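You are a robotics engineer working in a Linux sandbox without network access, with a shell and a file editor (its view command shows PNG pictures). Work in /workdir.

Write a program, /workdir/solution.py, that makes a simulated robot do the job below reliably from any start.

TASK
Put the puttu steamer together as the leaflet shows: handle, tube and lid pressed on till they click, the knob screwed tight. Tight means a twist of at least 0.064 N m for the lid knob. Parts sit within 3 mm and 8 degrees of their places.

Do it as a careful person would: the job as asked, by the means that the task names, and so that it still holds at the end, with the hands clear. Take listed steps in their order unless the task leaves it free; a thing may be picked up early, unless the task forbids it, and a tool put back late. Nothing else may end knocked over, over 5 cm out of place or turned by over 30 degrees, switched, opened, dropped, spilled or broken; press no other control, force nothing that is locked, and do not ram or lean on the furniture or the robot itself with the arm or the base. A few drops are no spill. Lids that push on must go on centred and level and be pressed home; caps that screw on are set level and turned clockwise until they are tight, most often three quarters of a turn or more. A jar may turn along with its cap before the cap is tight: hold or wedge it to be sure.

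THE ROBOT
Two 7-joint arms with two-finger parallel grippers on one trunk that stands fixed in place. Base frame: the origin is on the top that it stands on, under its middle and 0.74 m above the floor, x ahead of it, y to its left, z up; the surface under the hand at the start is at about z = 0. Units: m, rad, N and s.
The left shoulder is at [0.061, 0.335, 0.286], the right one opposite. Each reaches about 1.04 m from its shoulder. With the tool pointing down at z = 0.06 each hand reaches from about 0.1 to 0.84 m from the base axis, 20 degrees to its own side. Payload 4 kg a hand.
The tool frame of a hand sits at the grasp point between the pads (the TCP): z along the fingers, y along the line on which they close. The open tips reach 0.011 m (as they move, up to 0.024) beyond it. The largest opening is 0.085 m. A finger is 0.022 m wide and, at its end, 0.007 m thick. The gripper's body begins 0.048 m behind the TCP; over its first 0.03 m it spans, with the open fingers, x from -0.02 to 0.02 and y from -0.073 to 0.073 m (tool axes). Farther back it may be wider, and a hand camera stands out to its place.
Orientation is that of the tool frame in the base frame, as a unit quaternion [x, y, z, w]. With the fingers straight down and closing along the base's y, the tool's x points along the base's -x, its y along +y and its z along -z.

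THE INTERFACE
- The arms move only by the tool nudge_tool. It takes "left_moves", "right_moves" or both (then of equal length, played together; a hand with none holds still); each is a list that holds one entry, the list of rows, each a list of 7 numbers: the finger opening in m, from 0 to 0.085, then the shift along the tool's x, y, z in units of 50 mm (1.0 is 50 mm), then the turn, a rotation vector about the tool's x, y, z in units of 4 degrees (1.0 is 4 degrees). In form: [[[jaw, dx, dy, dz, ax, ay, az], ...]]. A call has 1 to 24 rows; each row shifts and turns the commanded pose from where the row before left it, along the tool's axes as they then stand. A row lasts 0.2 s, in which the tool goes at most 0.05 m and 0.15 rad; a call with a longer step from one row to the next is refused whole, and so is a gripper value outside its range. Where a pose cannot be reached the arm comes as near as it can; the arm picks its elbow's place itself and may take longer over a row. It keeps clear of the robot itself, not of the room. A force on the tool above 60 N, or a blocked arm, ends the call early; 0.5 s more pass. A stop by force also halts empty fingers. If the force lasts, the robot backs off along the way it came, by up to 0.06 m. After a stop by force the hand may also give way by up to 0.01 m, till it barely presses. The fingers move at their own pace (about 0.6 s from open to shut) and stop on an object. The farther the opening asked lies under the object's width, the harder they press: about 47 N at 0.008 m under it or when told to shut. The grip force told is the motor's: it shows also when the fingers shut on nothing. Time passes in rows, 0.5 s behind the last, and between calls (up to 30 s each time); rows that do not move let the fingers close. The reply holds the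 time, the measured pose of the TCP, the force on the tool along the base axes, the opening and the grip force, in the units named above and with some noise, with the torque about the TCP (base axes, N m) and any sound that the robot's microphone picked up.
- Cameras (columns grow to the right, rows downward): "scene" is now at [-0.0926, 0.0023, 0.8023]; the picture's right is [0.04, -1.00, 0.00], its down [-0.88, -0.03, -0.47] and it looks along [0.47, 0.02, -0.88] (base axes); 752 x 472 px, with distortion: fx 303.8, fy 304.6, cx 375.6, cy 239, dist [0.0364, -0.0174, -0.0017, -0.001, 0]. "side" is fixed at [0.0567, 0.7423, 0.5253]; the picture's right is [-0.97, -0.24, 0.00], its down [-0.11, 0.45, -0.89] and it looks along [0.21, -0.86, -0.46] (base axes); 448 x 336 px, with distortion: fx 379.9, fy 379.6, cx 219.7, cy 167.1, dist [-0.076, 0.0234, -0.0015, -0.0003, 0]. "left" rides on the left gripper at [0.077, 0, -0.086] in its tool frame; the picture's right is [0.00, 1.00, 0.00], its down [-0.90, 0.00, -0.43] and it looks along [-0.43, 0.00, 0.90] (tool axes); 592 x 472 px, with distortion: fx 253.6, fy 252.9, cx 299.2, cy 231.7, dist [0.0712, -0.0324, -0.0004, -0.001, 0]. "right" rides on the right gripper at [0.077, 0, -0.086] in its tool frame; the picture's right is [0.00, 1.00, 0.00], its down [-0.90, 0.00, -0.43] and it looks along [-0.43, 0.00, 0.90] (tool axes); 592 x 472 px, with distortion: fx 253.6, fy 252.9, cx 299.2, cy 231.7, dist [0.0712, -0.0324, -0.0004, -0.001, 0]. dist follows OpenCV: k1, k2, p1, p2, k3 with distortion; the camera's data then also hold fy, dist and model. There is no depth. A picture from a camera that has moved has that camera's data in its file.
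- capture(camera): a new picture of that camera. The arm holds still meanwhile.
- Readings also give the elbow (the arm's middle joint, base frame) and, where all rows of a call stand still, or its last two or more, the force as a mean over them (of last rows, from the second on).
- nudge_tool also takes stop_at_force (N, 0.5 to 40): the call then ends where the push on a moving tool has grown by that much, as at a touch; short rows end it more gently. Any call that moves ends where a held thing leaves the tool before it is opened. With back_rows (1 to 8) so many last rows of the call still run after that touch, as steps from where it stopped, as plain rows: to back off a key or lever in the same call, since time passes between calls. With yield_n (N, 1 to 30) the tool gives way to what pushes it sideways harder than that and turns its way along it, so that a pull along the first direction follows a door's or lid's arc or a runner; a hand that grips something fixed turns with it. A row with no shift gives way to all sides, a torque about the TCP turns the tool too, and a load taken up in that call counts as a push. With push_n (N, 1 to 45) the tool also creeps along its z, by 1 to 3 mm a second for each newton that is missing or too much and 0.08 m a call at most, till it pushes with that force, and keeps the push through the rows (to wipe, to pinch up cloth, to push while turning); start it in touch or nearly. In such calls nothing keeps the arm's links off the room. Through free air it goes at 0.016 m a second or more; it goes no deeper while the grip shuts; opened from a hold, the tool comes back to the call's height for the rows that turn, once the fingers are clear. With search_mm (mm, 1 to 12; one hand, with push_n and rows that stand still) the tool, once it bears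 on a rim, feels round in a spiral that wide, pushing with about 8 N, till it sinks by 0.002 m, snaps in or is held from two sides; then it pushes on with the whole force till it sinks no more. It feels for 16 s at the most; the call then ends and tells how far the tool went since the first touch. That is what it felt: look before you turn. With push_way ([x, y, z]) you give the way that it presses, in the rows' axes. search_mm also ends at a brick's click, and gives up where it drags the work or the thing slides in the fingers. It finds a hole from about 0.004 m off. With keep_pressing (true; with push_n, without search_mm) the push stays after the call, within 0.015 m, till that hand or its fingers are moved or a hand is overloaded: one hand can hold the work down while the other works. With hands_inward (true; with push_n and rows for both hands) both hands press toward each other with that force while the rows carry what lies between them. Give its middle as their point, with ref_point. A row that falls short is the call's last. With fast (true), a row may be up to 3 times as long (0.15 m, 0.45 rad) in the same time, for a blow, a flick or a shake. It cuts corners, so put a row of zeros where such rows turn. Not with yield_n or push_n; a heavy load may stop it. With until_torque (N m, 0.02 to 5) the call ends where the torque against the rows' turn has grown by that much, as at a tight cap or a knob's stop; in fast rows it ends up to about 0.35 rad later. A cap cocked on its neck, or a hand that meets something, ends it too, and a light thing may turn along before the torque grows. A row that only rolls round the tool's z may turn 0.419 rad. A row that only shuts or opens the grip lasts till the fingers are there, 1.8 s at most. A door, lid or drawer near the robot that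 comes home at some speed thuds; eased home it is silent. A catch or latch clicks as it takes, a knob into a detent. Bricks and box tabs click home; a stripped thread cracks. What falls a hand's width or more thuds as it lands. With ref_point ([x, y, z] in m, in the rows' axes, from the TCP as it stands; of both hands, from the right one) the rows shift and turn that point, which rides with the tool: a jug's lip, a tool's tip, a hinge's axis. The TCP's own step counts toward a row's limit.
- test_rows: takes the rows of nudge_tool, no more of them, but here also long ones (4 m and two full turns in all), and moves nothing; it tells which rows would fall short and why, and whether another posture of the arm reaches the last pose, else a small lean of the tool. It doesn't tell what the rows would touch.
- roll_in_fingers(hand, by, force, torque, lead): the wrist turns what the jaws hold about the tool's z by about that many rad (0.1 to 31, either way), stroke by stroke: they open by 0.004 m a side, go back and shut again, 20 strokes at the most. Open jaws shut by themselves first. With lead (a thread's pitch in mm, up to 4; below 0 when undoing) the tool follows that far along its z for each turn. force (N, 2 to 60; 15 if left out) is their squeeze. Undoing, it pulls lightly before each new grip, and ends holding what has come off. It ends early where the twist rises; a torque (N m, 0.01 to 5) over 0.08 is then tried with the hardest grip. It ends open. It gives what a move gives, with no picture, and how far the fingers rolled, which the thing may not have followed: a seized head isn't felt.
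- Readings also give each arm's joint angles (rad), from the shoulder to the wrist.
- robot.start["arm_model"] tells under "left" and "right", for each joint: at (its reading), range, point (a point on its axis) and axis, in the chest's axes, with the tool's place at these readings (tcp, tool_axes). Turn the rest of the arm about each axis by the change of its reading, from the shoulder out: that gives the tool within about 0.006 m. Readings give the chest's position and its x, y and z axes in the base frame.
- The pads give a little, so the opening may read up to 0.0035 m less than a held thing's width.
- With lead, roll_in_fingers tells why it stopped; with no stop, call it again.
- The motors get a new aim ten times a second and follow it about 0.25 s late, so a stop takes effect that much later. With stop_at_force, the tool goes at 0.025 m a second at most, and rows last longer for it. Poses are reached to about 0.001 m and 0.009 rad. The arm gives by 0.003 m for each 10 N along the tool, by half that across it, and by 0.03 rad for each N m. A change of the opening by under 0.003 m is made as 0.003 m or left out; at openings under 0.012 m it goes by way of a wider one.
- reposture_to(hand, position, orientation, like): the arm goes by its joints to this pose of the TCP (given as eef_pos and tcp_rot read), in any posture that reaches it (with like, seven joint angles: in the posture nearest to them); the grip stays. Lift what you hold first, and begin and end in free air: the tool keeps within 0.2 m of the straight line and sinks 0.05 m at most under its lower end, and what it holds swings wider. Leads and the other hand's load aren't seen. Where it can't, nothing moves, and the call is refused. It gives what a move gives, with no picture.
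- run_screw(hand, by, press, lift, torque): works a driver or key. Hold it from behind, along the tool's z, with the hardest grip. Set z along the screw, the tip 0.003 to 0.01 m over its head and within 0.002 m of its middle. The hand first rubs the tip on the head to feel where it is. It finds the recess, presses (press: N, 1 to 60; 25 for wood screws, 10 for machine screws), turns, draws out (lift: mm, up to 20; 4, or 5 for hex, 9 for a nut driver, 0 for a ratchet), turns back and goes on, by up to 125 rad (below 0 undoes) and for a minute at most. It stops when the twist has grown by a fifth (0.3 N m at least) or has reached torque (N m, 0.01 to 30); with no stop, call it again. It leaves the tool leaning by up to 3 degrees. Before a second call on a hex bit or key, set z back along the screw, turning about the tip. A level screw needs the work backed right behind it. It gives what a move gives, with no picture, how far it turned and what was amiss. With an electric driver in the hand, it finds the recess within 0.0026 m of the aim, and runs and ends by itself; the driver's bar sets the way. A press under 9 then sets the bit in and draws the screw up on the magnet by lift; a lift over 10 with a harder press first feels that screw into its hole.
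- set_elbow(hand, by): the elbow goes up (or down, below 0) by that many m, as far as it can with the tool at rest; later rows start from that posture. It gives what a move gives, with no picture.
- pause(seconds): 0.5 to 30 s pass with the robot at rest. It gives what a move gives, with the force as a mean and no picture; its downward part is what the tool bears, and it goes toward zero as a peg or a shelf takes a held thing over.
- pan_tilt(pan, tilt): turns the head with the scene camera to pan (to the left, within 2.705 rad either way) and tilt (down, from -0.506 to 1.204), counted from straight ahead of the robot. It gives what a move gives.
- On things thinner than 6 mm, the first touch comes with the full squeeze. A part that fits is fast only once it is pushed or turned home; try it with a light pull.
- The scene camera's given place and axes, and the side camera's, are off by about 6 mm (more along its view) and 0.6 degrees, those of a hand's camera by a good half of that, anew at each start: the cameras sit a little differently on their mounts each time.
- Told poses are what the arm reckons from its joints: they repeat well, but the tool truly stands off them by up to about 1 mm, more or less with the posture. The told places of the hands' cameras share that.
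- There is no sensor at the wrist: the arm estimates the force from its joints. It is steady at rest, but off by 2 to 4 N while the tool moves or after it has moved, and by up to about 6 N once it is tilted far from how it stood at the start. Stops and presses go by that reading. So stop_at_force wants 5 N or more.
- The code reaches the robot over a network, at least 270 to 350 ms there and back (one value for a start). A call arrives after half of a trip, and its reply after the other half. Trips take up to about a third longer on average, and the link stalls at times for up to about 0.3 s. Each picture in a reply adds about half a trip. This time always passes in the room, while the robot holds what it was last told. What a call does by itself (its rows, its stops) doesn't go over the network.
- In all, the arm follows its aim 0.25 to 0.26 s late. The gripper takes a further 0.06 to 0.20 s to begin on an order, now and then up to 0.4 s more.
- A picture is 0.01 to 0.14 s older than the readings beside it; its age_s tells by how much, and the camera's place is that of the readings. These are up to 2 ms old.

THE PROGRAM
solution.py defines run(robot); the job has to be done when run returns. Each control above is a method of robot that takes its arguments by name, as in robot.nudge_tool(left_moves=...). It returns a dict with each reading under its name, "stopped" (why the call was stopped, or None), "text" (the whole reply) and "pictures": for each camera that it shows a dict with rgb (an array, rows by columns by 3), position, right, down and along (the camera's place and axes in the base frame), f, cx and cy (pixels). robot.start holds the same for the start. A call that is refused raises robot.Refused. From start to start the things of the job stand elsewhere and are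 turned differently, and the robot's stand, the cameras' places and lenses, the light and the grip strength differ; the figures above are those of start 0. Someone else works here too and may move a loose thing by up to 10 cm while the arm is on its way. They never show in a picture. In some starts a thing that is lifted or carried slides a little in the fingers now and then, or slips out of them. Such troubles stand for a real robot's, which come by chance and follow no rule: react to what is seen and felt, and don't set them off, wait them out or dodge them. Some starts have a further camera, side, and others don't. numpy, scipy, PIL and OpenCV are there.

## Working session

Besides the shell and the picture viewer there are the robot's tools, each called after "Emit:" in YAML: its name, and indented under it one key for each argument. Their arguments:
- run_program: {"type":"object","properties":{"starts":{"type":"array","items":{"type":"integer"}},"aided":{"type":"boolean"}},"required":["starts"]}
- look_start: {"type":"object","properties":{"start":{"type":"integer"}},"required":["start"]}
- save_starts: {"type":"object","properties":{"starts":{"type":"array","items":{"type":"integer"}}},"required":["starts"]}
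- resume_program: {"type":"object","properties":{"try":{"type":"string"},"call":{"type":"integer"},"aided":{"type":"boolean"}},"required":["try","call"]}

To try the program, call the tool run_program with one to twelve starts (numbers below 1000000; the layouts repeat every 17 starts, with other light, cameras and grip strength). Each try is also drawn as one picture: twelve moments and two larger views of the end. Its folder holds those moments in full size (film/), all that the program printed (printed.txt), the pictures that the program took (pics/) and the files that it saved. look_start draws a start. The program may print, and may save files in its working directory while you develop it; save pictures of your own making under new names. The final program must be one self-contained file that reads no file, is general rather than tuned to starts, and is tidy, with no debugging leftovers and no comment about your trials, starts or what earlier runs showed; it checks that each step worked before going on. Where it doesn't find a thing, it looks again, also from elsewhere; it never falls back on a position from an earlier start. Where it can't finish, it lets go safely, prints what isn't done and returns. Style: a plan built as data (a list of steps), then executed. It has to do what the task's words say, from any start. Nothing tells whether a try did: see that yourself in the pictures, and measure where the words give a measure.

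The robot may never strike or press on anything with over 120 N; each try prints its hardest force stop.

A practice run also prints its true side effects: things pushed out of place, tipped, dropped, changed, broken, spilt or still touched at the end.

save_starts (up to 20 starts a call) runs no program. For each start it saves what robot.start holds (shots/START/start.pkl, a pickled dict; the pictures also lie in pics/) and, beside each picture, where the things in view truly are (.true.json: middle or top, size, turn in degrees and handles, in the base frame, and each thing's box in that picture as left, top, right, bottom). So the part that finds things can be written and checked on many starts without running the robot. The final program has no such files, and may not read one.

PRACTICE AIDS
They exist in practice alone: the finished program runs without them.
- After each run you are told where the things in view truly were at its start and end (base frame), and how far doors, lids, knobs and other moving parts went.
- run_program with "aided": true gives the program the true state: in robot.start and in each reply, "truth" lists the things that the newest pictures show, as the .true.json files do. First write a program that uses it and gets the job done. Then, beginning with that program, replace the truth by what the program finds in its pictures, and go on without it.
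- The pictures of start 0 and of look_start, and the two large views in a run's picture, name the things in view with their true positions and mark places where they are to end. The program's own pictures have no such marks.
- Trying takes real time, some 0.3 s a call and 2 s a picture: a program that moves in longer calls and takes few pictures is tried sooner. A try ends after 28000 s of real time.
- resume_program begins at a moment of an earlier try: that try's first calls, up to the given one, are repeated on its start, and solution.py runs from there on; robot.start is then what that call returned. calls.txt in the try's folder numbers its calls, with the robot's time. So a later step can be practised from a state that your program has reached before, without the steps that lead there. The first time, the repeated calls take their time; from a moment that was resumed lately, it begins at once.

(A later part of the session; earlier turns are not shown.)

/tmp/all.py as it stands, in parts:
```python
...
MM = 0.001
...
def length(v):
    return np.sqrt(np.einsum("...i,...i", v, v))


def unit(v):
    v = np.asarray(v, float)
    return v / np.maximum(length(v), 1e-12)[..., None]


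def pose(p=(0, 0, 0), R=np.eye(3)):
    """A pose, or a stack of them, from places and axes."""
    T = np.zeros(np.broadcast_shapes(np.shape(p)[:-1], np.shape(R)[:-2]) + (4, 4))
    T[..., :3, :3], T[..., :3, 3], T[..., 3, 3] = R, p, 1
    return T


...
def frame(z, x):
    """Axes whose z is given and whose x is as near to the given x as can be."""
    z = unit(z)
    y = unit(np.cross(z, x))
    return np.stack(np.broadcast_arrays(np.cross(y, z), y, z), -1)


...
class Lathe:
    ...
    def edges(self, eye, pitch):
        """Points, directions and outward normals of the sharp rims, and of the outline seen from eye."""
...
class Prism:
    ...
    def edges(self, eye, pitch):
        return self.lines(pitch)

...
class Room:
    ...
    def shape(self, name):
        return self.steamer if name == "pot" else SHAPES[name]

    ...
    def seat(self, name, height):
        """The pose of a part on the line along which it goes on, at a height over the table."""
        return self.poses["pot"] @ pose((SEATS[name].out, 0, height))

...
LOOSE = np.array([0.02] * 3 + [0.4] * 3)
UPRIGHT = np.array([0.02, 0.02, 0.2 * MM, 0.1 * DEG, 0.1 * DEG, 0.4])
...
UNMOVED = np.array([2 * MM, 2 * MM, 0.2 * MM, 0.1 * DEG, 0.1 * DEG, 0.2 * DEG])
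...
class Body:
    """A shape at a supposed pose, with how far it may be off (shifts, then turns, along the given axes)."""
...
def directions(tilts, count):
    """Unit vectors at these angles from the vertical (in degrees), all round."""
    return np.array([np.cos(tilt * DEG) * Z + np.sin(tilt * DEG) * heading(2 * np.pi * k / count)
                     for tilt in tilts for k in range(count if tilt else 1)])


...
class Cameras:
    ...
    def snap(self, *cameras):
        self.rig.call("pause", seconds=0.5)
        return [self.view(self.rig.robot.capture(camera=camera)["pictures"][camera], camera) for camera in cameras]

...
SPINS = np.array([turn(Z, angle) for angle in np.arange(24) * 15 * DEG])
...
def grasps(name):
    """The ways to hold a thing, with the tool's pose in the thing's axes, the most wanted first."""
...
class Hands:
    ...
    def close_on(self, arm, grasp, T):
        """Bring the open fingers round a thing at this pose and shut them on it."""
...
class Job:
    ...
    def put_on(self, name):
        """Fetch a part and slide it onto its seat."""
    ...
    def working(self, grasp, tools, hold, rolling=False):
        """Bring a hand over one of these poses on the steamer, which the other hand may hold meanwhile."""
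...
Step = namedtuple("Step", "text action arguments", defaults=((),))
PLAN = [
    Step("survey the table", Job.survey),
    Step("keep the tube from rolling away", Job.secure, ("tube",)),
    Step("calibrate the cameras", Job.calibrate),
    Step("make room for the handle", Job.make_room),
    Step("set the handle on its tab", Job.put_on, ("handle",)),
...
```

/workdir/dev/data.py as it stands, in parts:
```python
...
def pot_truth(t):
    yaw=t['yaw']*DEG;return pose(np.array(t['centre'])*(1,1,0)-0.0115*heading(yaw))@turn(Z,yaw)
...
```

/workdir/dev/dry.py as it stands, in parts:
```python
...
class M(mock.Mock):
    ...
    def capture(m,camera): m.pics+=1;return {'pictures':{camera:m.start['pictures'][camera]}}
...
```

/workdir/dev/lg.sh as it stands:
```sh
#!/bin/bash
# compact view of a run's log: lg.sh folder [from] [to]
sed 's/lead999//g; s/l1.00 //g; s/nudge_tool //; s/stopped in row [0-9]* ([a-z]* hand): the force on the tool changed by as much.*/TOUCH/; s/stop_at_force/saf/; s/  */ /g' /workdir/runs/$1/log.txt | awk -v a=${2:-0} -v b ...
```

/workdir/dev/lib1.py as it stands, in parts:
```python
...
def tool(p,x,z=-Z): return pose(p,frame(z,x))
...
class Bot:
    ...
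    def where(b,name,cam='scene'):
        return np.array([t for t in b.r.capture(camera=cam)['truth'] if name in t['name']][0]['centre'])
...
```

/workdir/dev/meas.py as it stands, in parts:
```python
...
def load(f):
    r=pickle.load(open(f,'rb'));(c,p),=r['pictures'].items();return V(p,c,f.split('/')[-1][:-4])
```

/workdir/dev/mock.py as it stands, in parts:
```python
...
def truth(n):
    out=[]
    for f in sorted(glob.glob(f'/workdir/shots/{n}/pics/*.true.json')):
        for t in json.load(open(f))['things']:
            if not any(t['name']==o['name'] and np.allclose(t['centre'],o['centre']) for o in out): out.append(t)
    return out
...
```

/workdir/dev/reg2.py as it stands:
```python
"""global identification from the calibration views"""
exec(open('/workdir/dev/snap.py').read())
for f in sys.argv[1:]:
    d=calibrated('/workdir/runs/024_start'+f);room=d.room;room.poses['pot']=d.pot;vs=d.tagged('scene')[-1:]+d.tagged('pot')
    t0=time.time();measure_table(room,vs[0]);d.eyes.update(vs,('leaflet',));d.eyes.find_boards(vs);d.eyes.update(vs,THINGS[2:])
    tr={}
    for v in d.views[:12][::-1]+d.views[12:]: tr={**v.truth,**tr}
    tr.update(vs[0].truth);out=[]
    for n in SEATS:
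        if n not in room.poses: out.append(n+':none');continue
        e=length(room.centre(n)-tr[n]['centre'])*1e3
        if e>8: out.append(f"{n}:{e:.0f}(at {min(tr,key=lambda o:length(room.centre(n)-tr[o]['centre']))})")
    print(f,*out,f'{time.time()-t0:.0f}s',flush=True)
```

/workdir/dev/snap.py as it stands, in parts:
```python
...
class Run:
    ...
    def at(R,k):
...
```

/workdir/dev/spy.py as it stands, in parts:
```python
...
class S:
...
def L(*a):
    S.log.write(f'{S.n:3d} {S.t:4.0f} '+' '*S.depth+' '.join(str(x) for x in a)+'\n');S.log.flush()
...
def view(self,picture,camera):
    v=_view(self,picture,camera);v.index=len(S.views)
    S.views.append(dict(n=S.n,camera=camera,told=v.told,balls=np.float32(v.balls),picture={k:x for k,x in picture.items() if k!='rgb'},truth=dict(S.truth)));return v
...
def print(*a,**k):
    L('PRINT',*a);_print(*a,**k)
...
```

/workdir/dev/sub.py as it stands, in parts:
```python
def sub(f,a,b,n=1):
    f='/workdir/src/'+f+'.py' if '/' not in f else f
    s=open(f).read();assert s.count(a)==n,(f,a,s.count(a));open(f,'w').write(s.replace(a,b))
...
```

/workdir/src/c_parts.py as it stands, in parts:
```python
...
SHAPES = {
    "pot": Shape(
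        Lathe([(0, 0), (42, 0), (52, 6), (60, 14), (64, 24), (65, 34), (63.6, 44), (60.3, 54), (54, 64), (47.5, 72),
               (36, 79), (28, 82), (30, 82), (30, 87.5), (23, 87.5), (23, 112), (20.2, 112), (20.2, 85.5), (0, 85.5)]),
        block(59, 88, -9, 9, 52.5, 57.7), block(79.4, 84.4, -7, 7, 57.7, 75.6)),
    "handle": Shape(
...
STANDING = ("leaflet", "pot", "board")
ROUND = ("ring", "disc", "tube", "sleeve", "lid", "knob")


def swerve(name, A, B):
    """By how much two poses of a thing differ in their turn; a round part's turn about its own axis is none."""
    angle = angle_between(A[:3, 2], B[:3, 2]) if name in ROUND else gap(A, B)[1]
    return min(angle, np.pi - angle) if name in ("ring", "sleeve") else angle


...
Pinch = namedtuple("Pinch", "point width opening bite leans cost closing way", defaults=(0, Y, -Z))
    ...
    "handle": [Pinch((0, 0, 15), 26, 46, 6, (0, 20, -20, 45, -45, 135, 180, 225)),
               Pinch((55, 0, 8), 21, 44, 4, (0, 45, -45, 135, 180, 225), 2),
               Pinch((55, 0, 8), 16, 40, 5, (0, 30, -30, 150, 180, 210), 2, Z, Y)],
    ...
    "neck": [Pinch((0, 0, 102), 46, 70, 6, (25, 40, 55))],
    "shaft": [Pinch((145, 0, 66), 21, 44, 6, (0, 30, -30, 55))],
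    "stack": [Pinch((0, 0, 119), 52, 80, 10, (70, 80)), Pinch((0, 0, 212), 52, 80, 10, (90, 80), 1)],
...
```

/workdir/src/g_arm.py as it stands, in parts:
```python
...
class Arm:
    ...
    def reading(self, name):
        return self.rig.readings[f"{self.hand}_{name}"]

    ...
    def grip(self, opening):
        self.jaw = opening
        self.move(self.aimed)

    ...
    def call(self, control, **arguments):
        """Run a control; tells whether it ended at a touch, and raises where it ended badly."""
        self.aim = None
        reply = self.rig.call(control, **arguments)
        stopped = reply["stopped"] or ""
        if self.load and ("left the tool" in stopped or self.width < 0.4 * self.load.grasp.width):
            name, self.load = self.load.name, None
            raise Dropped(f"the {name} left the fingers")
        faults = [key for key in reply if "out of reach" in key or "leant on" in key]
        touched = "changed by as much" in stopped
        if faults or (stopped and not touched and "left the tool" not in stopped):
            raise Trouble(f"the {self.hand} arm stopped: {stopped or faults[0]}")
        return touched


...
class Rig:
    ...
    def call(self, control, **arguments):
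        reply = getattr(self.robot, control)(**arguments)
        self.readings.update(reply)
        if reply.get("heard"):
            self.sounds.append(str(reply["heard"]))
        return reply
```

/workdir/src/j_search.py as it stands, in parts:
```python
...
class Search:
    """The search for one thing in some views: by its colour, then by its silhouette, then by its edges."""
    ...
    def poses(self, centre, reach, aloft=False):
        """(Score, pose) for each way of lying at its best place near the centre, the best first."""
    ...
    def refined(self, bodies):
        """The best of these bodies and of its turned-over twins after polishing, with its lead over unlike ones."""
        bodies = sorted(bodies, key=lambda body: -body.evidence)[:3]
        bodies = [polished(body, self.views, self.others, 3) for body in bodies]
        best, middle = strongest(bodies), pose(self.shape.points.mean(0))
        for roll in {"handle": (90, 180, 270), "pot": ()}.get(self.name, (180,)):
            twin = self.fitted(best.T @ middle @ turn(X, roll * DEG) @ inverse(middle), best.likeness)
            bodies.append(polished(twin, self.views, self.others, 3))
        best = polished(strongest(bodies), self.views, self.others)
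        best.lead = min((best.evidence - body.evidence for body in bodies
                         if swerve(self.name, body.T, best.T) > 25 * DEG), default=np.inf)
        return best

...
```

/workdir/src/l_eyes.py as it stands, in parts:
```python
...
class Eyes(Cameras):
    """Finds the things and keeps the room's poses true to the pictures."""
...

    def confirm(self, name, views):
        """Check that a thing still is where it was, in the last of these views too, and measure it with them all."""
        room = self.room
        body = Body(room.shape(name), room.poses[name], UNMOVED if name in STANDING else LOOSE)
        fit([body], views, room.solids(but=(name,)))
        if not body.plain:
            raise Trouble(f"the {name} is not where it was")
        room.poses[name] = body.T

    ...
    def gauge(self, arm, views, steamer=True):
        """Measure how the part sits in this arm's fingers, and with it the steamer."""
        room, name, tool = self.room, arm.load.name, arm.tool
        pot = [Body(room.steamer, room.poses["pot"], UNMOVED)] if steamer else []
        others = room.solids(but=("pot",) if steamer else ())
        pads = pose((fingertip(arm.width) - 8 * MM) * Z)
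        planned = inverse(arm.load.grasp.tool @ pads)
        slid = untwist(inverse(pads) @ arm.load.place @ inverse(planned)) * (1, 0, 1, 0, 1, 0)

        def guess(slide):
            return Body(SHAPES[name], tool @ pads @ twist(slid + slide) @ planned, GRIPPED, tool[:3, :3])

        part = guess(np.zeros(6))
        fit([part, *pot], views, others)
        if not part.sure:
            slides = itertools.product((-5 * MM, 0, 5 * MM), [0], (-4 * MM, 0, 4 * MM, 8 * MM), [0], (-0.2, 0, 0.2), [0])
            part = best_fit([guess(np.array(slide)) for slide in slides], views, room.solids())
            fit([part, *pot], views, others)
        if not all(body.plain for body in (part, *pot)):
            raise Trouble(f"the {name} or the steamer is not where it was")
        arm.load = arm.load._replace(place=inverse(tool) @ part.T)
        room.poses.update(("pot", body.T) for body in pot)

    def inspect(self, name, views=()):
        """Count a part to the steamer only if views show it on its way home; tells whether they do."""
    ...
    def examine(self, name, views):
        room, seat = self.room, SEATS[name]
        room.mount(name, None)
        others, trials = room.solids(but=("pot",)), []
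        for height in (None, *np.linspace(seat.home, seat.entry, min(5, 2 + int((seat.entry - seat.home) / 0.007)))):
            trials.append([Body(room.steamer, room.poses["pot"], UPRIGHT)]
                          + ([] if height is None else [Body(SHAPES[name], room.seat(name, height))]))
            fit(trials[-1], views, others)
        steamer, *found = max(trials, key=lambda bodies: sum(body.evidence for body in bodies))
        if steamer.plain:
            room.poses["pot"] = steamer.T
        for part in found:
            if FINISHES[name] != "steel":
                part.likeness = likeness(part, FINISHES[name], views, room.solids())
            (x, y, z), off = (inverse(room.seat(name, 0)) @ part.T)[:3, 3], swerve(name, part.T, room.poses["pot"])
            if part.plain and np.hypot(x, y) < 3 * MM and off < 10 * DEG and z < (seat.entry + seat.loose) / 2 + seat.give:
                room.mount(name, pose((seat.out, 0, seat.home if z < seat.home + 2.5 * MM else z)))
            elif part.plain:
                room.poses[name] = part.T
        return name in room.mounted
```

View /tmp/s.png

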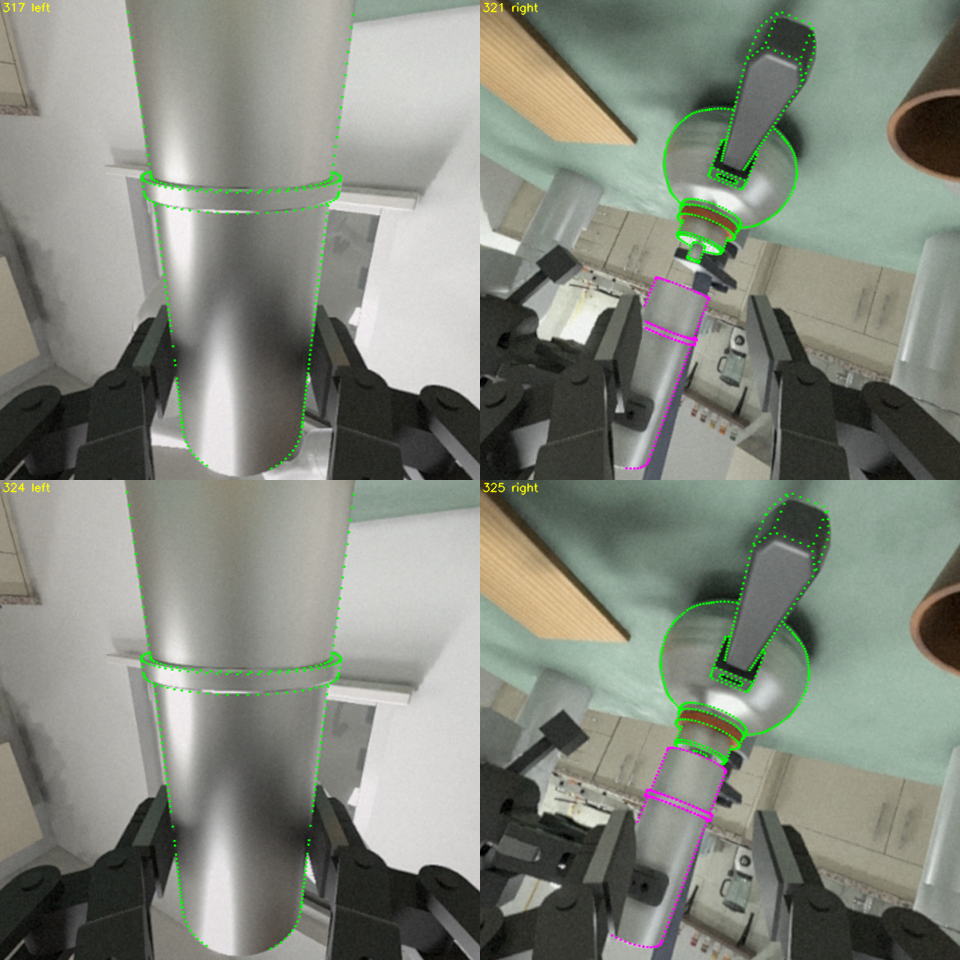

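```bash
cd /workdir && PYTHONPATH=dev python - <<'EOF'
from sub import *
sub('src/j_search.py','''{"handle": (90, 180, 270), "pot": ()}.get(self.name, (180,)):''','''(90, 180, 270) if self.name == "handle" else () if self.name in ("pot", *EITHER_WAY) else (180,):''')
sub('src/c_parts.py','''ROUND = ("ring", "disc", "tube", "sleeve", "lid", "knob")
''','''ROUND = ("ring", "disc", "tube", "sleeve", "lid", "knob")
EITHER_WAY = ("ring", "sleeve")
''')
sub('src/c_parts.py','if name in ("ring", "sleeve") else angle','if name in EITHER_WAY else angle')
sub('src/c_parts.py','Pinch((145, 0, 66), 21, 44','Pinch((145, 0, 66), 23, 44')
sub('src/c_parts.py','Pinch((55, 0, 8), 21, 44','Pinch((55, 0, 8), 22, 44')
sub('src/g_arm.py','''        if faults or (stopped and not touched and "left the tool" not in stopped):''','''        if faults or (stopped and not touched and "left the tool" not in stopped and "search_mm" not in arguments):''')
f='src/l_eyes.py'
sub(f,'''    def confirm(self, name, views):''','''    def steamer(self, views, spread, others=()):
        """The steamer where it was, free to shift only in those directions that these views tell well."""
        body = Body(self.room.steamer, self.room.poses["pot"])
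        rays = [unit(body.centre - view.eye)[:2] for view in views if len(body.edges(view, others).points) > 60]
        told, ways = np.linalg.eigh(sum((np.eye(2) - np.outer(ray, ray) for ray in rays), np.zeros((2, 2))))
        body.axes = frame(Z, np.r_[ways[:, 0], 0])
        body.spread = np.r_[np.where(told > 0.35, spread[:2], 0.03 * MM), spread[2:]]
        return body

    def confirm(self, name, views):''')
sub(f,'''        body = Body(room.shape(name), room.poses[name], UNMOVED if name in STANDING else LOOSE)
''','''        body = self.steamer(views, UNMOVED) if name == "pot" else Body(SHAPES[name], room.poses[name])
''')
sub(f,'''[Body(room.steamer, room.poses["pot"], UNMOVED)] if steamer''','''[self.steamer(views, UNMOVED, [(SHAPES[name], arm.held)])] if steamer''')
sub(f,'''            trials.append([Body(room.steamer, room.poses["pot"], UPRIGHT)]
                          + ([] if height is None else [Body(SHAPES[name], room.seat(name, height))]))
''','''            part = [] if height is None else [Body(SHAPES[name], room.seat(name, height))]
            trials.append([self.steamer(views, UPRIGHT, [(SHAPES[name], room.seat(name, seat.home))]), *part])
''')
EOF
cat > dev/exp_knob.py <<'EOF'


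def screw_exp(self,name):
    self.put_on(name)
    room, grasp = self.room, grasps(name)[0]
    tools = room.poses["pot"] @ room.mounted[name] @ SPINS @ grasp.tool
    with self.working(grasp, tools, "stack", rolling=True) as arm:
        self.hands.close_on(arm, grasp, pose((room.poses["pot"] @ room.mounted[name])[:3, 3], frame(Z, arm.tool[:3, :3] @ grasp.tool[0, :3])))
        def show(tag,r=None):
            self.rig.robot.capture(camera=arm.hand);self.rig.robot.capture(camera='scene')
            L('EXP',tag,*[f"{k} {S.truth[k]['yaw']:.0f}" for k in('knob','lid','tube','pot')],S.truth['knob']['centre'][2],'M',arm.reading('torque')[2],'ff',arm.reading('finger_force'))
        show('start')
        for by,force,torque,lead in EXP:
            k=dict(by=by,force=force)
            if torque: k['torque']=torque
            if lead: k['lead']=lead
            r=self.rig.call("roll_in_fingers", hand=arm.hand, **k);show(k)
        arm.aim=None;arm.grip(grasp.opening)
    self.eyes.inspect(name)
EXP=[(15,15,0.1,1),(4,15,0.1,1),(3,15,0.1,1),(3,15,0.1,1),(3,15,0.1,1),(3,15,0.07,1),(3,15,0.1,1),(3,15,0.1,1),(3,15,0.1,0),(3,15,None,1),(2,15,0.15,1),(2,15,0.2,1),(2,15,0.3,1),(2,15,0.5,1),(2,15,0.8,1),(2,15,1.5,1)]
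PLAN[-2]=Step("knob experiment",screw_exp,("knob",))
EOF
cat dev/spy.py dev/exp_knob.py > /tmp/extra.py; dev/build.sh /tmp/extra.py; export OMP_NUM_THREADS=1 OPENBLAS_NUM_THREADS=1; python - <<'EOF'
exec(open('/workdir/dev/snap.py').read())
for f in ('028_start2','028_start0'):
  R=Run(f);out=[]
  for k,s in enumerate(R.snaps):
    if s['what']!='gauge' or 'pot' not in s['poses']: continue
    j,s,args=R.at(k);T=pot_truth(s['truth']['pot']);j.room.poses['pot']=T.copy()
    try: j.eyes.gauge(*args,**s['kw'])
    except Trouble as e: out.append('T');continue
    out.append(f"{args[0].load.name[:2]}{length(j.room.poses['pot'][:2,3]-T[:2,3])*1e3:.1f}")
  print(f,*out)
EOF
```

```text
028_start2 ha0.9 ha0.5 ha0.8 ri0.8 ri0.5 ri0.5 di0.8 di0.9 di0.8 di0.7 di0.7 di1.1 di1.2 tu0.6 tu0.6 tu0.6 tu0.5 tu0.6 tu1.2 tu0.4 tu0.3 tu0.2 tu0.2 tu0.3 tu1.3 tu0.3 tu0.4 tu0.4 tu0.5 tu0.1 tu1.2 tu0.0 tu0.0
028_start0 ha0.3 ha0.4 ha0.8 ri0.8 ri0.7 ri0.5 di0.4 di0.6 di0.8 tu1.0 tu1.2 tu1.2 sl0.4 sl0.1 sl0.2 li0.4 li0.4 li0.3 li0.4 li0.4 li0.4 li0.6 kn0.7 kn1.0 kn1.2
```

Emit:
run_program:
  starts: [1,2]
  aided: true

```text
start 1: the program ran to its end; ended at 942 s after 504 calls; force stops 0; side effects: none; picture: runs/029_start1/film.png
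truly, at the start (base frame, m): puttu pot middle [0.325, -0.098, 0.056], turned -29.0 degrees; gasket ring middle [0.438, 0.149, 0.015], turned 103.0 degrees; steam disc middle [0.331, 0.049, 0.023], turned -138.0 degrees; wooden grip sleeve middle [0.456, -0.279, 0.034], turned -45.0 degrees; puttu tube middle [0.347, 0.14, 0.038], turned 49.0 degrees; tube lid middle [0.431, -0.399, 0.021], turned 15.0 degrees; lid knob middle [0.304, -0.214, 0.011], turned 16.0 degrees; pot handle middle [0.291, -0.426, 0.021], turned 70.0 degrees; puttu steamer leaflet middle [0.623, -0.253, 0.133], turned -91.0 degrees; parts board middle [0.314, 0.131, 0.005], turned -97.0 degrees; parts board middle [0.321, -0.371, 0.005], turned -92.0 degrees
truly, at the end (base frame, m): puttu pot middle [0.325, -0.101, 0.056], turned -29.0 degrees; gasket ring middle [0.315, -0.096, 0.093], turned 65.0 degrees; steam disc middle [0.315, -0.095, 0.118], turned -154.0 degrees; wooden grip sleeve middle [0.315, -0.095, 0.169], turned -27.0 degrees; puttu tube middle [0.315, -0.095, 0.167], turned 23.0 degrees; tube lid middle [0.431, -0.399, 0.021], turned 15.0 degrees; lid knob middle [0.304, -0.214, 0.011], turned 16.0 degrees; pot handle middle [0.427, -0.158, 0.069], turned -29.0 degrees
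press the handle on till it clicks: the pot is not where it was
slide the sleeve onto the tube: the sleeve did not stay on
slide the sleeve onto the tube: the sleeve is nowhere to be seen
slide the sleeve onto the tube: the sleeve is nowhere to be seen
Not done: slide the sleeve onto the tube; set the lid on the tube; press the lid on till it clicks; set the knob on its stud; knob experiment

start 2: the program ran to its end; ended at 405 s after 187 calls; force stops 0; side effects: none; picture: runs/029_start2/film.png
truly, at the start (base frame, m): puttu pot middle [0.232, -0.111, 0.056], turned -67.0 degrees; gasket ring middle [0.292, 0.123, 0.015], turned 54.0 degrees; steam disc middle [0.41, 0.093, 0.023], turned -100.0 degrees; wooden grip sleeve middle [0.321, -0.268, 0.035], turned -34.0 degrees; puttu tube middle [0.329, 0.223, 0.035], turned 170.0 degrees; tube lid middle [0.229, -0.297, 0.021], turned 70.0 degrees; lid knob middle [0.402, -0.35, 0.021], turned -108.0 degrees; pot handle middle [0.269, -0.454, 0.021], turned 82.0 degrees; puttu steamer leaflet middle [0.606, -0.296, 0.133], turned -89.0 degrees; parts board middle [0.34, 0.13, 0.005], turned -87.0 degrees; parts board middle [0.325, -0.37, 0.005], turned -90.0 degrees
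truly, at the end (base frame, m): puttu pot middle [0.266, -0.156, 0.056], turned -61.0 degrees; gasket ring middle [0.292, 0.123, 0.015], turned 54.0 degrees; steam disc middle [0.41, 0.093, 0.023], turned -100.0 degrees; wooden grip sleeve middle [0.321, -0.268, 0.035], turned -34.0 degrees; puttu tube middle [0.329, 0.223, 0.035], turned 170.0 degrees; tube lid middle [0.229, -0.297, 0.021], turned 70.0 degrees; lid knob middle [0.402, -0.35, 0.021], turned -108.0 degrees; pot handle middle [0.362, -0.526, 0.011], turned -113.0 degrees
set the handle on its tab: the handle or the steamer is not where it was
set the handle on its tab: the handle or the steamer is not where it was
set the handle on its tab: the handle or the steamer is not where it was
take the hands clear: the handle left the fingers
Not done: set the handle on its tab; press the handle on till it clicks; set the gasket on the neck; push the gasket down onto its ledge; lay the steam disc on the neck; set the tube over the neck; press the tube on till it clicks; slide the sleeve onto the tube; set the lid on the tube; press the lid on till it clicks; set the knob on its stud; knob experiment
```

```bash
cd /workdir; W=170 dev/lg.sh 029_start2 50 190 | head -60
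```

```text
 51 102 . pot s0.46 w0.40 ev1921 @[ 232.3 -111.6 56.8] e[ 0.4 -0.6] yaw-0.5 8
 51 102 . pot s0.43 w0.28 l0.61 ev1595 @[ 232.2 -112. 56.7] e[ 0.3 -1. ] yaw-0.5 8
 51 102 . pot s0.38 w0.23 ev944 @[ 238.6 -105.2 56.7] e[ 0.3 -1. ] yaw+47.2 8
 51 102 . pot s0.37 w0.24 l0.58 ev861 @[ 238.6 -105.2 56.6] e[ 0.3 -1. ] yaw+47.4 8
 51 102 . pot s0.36 w0.24 ev643 @[236.5 -93.9 56.5] e[ 0.2 -1. ] yaw+107.1 8
 51 102 . pot s0.38 w0.26 l0.58 ev877 @[236.5 -94. 56.5] e[ 0.2 -1. ] yaw+106.9 8
 51 102 . pot s0.46 w0.42 ev1912 @[ 232.3 -111.6 56.8] e[ 0.4 -0.7] yaw-0.5 8
 51 102 . pot s0.43 w0.28 ev1600 @[ 232.2 -112. 56.7] e[ 0.3 -1. ] yaw-0.5 8
 51 102 . pot s0.46 w0.42 ev1913 @[ 232.4 -111.6 56.8] e[ 0.5 -0.7] yaw-0.5 8
 51 102 . pot s0.43 w0.28 l0.61 ev1592 @[ 232.2 -112. 56.7] e[ 0.3 -1. ] yaw-0.5 8
 51 102 . pot s0.34 w0.18 ev430 @[ 232. -112.1 56.3] e[-0.2 -1.4] yaw+1.6 8
 51 102 . pot s0.43 w0.28 l0.60 ev1595 @[ 232.2 -112. 56.7] e[ 0.3 -1. ] yaw-0.5 8
 51 102 . pot s0.32 w0.17 ev297 @[ 230.7 -112.1 56.5] e[ 0.8 -0.4] yaw-11.1 8
 51 102 . pot s0.35 w0.19 l0.58 ev592 @[ 230.5 -112.5 56.7] e[ 0.7 -0.8] yaw-11.0 8
 51 102 . pot s0.38 w0.25 ev944 @[236.8 -94. 56.7] e[ 0.3 -1. ] yaw+106.2 8
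 51 102 . pot s0.38 w0.26 l0.58 ev869 @[236.6 -94. 56.6] e[ 0.2 -1. ] yaw+106.8 8
 51 102 . pot s0.38 w0.23 ev918 @[ 238.6 -105.2 56.7] e[ 0.3 -0.9] yaw+47.3 8
 51 102 . pot s0.37 w0.24 l0.58 ev862 @[ 238.6 -105.2 56.6] e[ 0.3 -1. ] yaw+47.6 8
 51 102 . pot s0.33 w0.17 ev345 @[235. -92.6 56.4] e[ 0.1 -1.1] yaw+116.7 8
 51 102 . pot s0.37 w0.24 l0.58 ev812 @[235.1 -92.5 56.6] e[ 0.3 -1. ] yaw+117.2 8
 51 102 . pot s0.33 w0.15 ev371 @[ 238.7 -104.1 56.4] e[ 0. -1.2] yaw+54.1 8
 51 102 . pot s0.38 w0.23 l0.58 ev878 @[ 238.9 -104. 56.6] e[ 0.3 -1. ] yaw+53.8 8
 51 102 . pot s0.19 w0.12 ev-1213 @[229.7 -93.2 56.1] e[ 0.5 -4.1] yaw+147.1 8
 51 102 . pot s0.26 w0.17 l0.58 ev-437 @[229.6 -91.1 56.1] e[ 0.1 -1.9] yaw+147.0 8
 51 102 . pot s0.25 w0.12 ev-574 @[230.7 -92. 56.2] e[-0.5 -2.3] yaw+137.6 8
 51 102 . pot s0.32 w0.19 l0.58 ev266 @[231. -90.5 56.3] e[-0.1 -1.1] yaw+138.4 8
 51 102 . pot s0.33 w0.18 ev411 @[237.8 -96.1 56.4] e[ 0.2 -1.3] yaw+95.4 8
 51 102 . pot s0.37 w0.25 l0.58 ev833 @[237.8 -95.8 56.6] e[ 0.2 -1. ] yaw+95.7 8
 51 102 . pot s0.36 w0.21 ev709 @[ 239.2 -101.6 56.6] e[ 0.2 -1. ] yaw+65.5 8
 51 102 . pot s0.37 w0.23 l0.58 ev827 @[ 239.2 -101.7 56.6] e[ 0.2 -1. ] yaw+65.1 8
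 51 102 . pot s0.38 w0.29 ev986 @[ 237.8 -106.8 56.7] e[ 0.4 -0.6] yaw+36.9 8
 51 102 . pot s0.37 w0.23 l0.57 ev808 @[ 237.8 -106.9 56.6] e[ 0.3 -1. ] yaw+38.0 8
 51 102 . pot s0.38 w0.22 ev956 @[225.8 -90. 56.7] e[ 0.3 -1. ] yaw+167.0 8
 51 102 . pot s0.38 w0.23 l0.57 ev884 @[225.8 -90. 56.6] e[ 0.3 -0.9] yaw+166.9 8
 51 102 . pot s0.30 w0.16 ev-2 @[233.5 -91.9 56.5] e[ 0.2 -1.5] yaw+126.4 8
 51 102 . pot s0.37 w0.22 l0.57 ev777 @[233.7 -91.5 56.6] e[ 0.3 -1. ] yaw+126.0 8
 51 102 . pot s0.37 w0.23 ev770 @[238.6 -97.4 56.6] e[ 0.2 -1. ] yaw+87.0 8
 51 102 . pot s0.36 w0.24 l0.57 ev759 @[238.5 -97.3 56.6] e[ 0.2 -1. ] yaw+87.5 8
 51 102 . pot s0.37 w0.21 ev757 @[227.7 -89.8 56.5] e[ 0.2 -1. ] yaw+157.1 8
 51 102 . pot s0.38 w0.23 l0.57 ev862 @[227.7 -89.8 56.6] e[ 0.3 -1. ] yaw+157.0 8
 51 102 . pot s0.31 w0.15 ev158 @[ 238.8 -100. 56.4] e[-0. -1.3] yaw+74.6 8
 51 102 . pot s0.36 w0.23 l0.57 ev766 @[239.1 -99.9 56.6] e[ 0.2 -1. ] yaw+74.3 8
 51 102 . pot s0.38 w0.23 ev941 @[ 234.9 -110.4 56.7] e[ 0.3 -0.9] yaw+15.1 8
 51 102 . pot s0.37 w0.24 l0.57 ev875 @[ 234.9 -110.4 56.6] e[ 0.3 -0.9] yaw+15.2 8
 51 102 . pot s0.37 w0.23 ev866 @[ 236.6 -108.8 56.7] e[ 0.3 -0.9] yaw+26.6 8
 51 102 . pot s0.37 w0.24 l0.57 ev778 @[ 236.6 -108.7 56.6] e[ 0.3 -0.9] yaw+27.0 8
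 51 102 . pot s0.38 w0.23 ev901 @[ 225.8 -112.6 56.7] e[ 0.4 -0.9] yaw-33.3 8
 51 102 . pot s0.37 w0.24 l0.57 ev811 @[ 225.5 -112.6 56.6] e[ 0.3 -0.9] yaw-34.3 8
 51 102 . pot s0.19 w0.12 ev-1288 @[225.4 -93.8 56.1] e[ 1.5 -4.4] yaw+175.3 8
 51 102 . pot s0.20 w0.11 l0.57 ev-1139 @[225.1 -92.5 56.3] e[ 1. -3.1] yaw+174.3 8
 51 102 . pot s0.36 w0.23 ev669 @[216.7 -97.9 56.5] e[ 0.3 -1.1] yaw-130.2 8
 51 102 . pot s0.38 w0.24 l0.57 ev860 @[216.7 -98. 56.5] e[ 0.3 -1. ] yaw-130.2 8
 51 102 . pot s0.36 w0.23 ev710 @[ 223.7 -112.1 56.6] e[ 0.3 -1. ] yaw-43.7 8
 51 102 . pot s0.37 w0.23 l0.56 ev794 @[ 223.7 -112.1 56.6] e[ 0.3 -1. ] yaw-43.7 8
 51 102 . pot s0.37 w0.23 ev801 @[ 227.6 -112.8 56.6] e[ 0.3 -0.9] yaw-23.6 8
 51 102 . pot s0.37 w0.24 l0.56 ev800 @[ 227.6 -112.8 56.6] e[ 0.3 -0.9] yaw-23.5 8
 51 102 . pot s0.38 w0.22 ev931 @[216.4 -99.5 56.7] e[ 0.3 -1. ] yaw-122.3 8
 51 102 . pot s0.38 w0.24 l0.56 ev862 @[216.4 -99.5 56.5] e[ 0.3 -1. ] yaw-122.2 8
 51 102 . pot s0.29 w0.17 ev-97 @[222.1 -91.9 56.5] e[ 0.3 -1.5] yaw-173.7 8
 51 102 . pot s0.37 w0.23 l0.56 ev772 @[222.1 -91.3 56.6] e[ 0.3 -0.9] yaw-173.4 8
```

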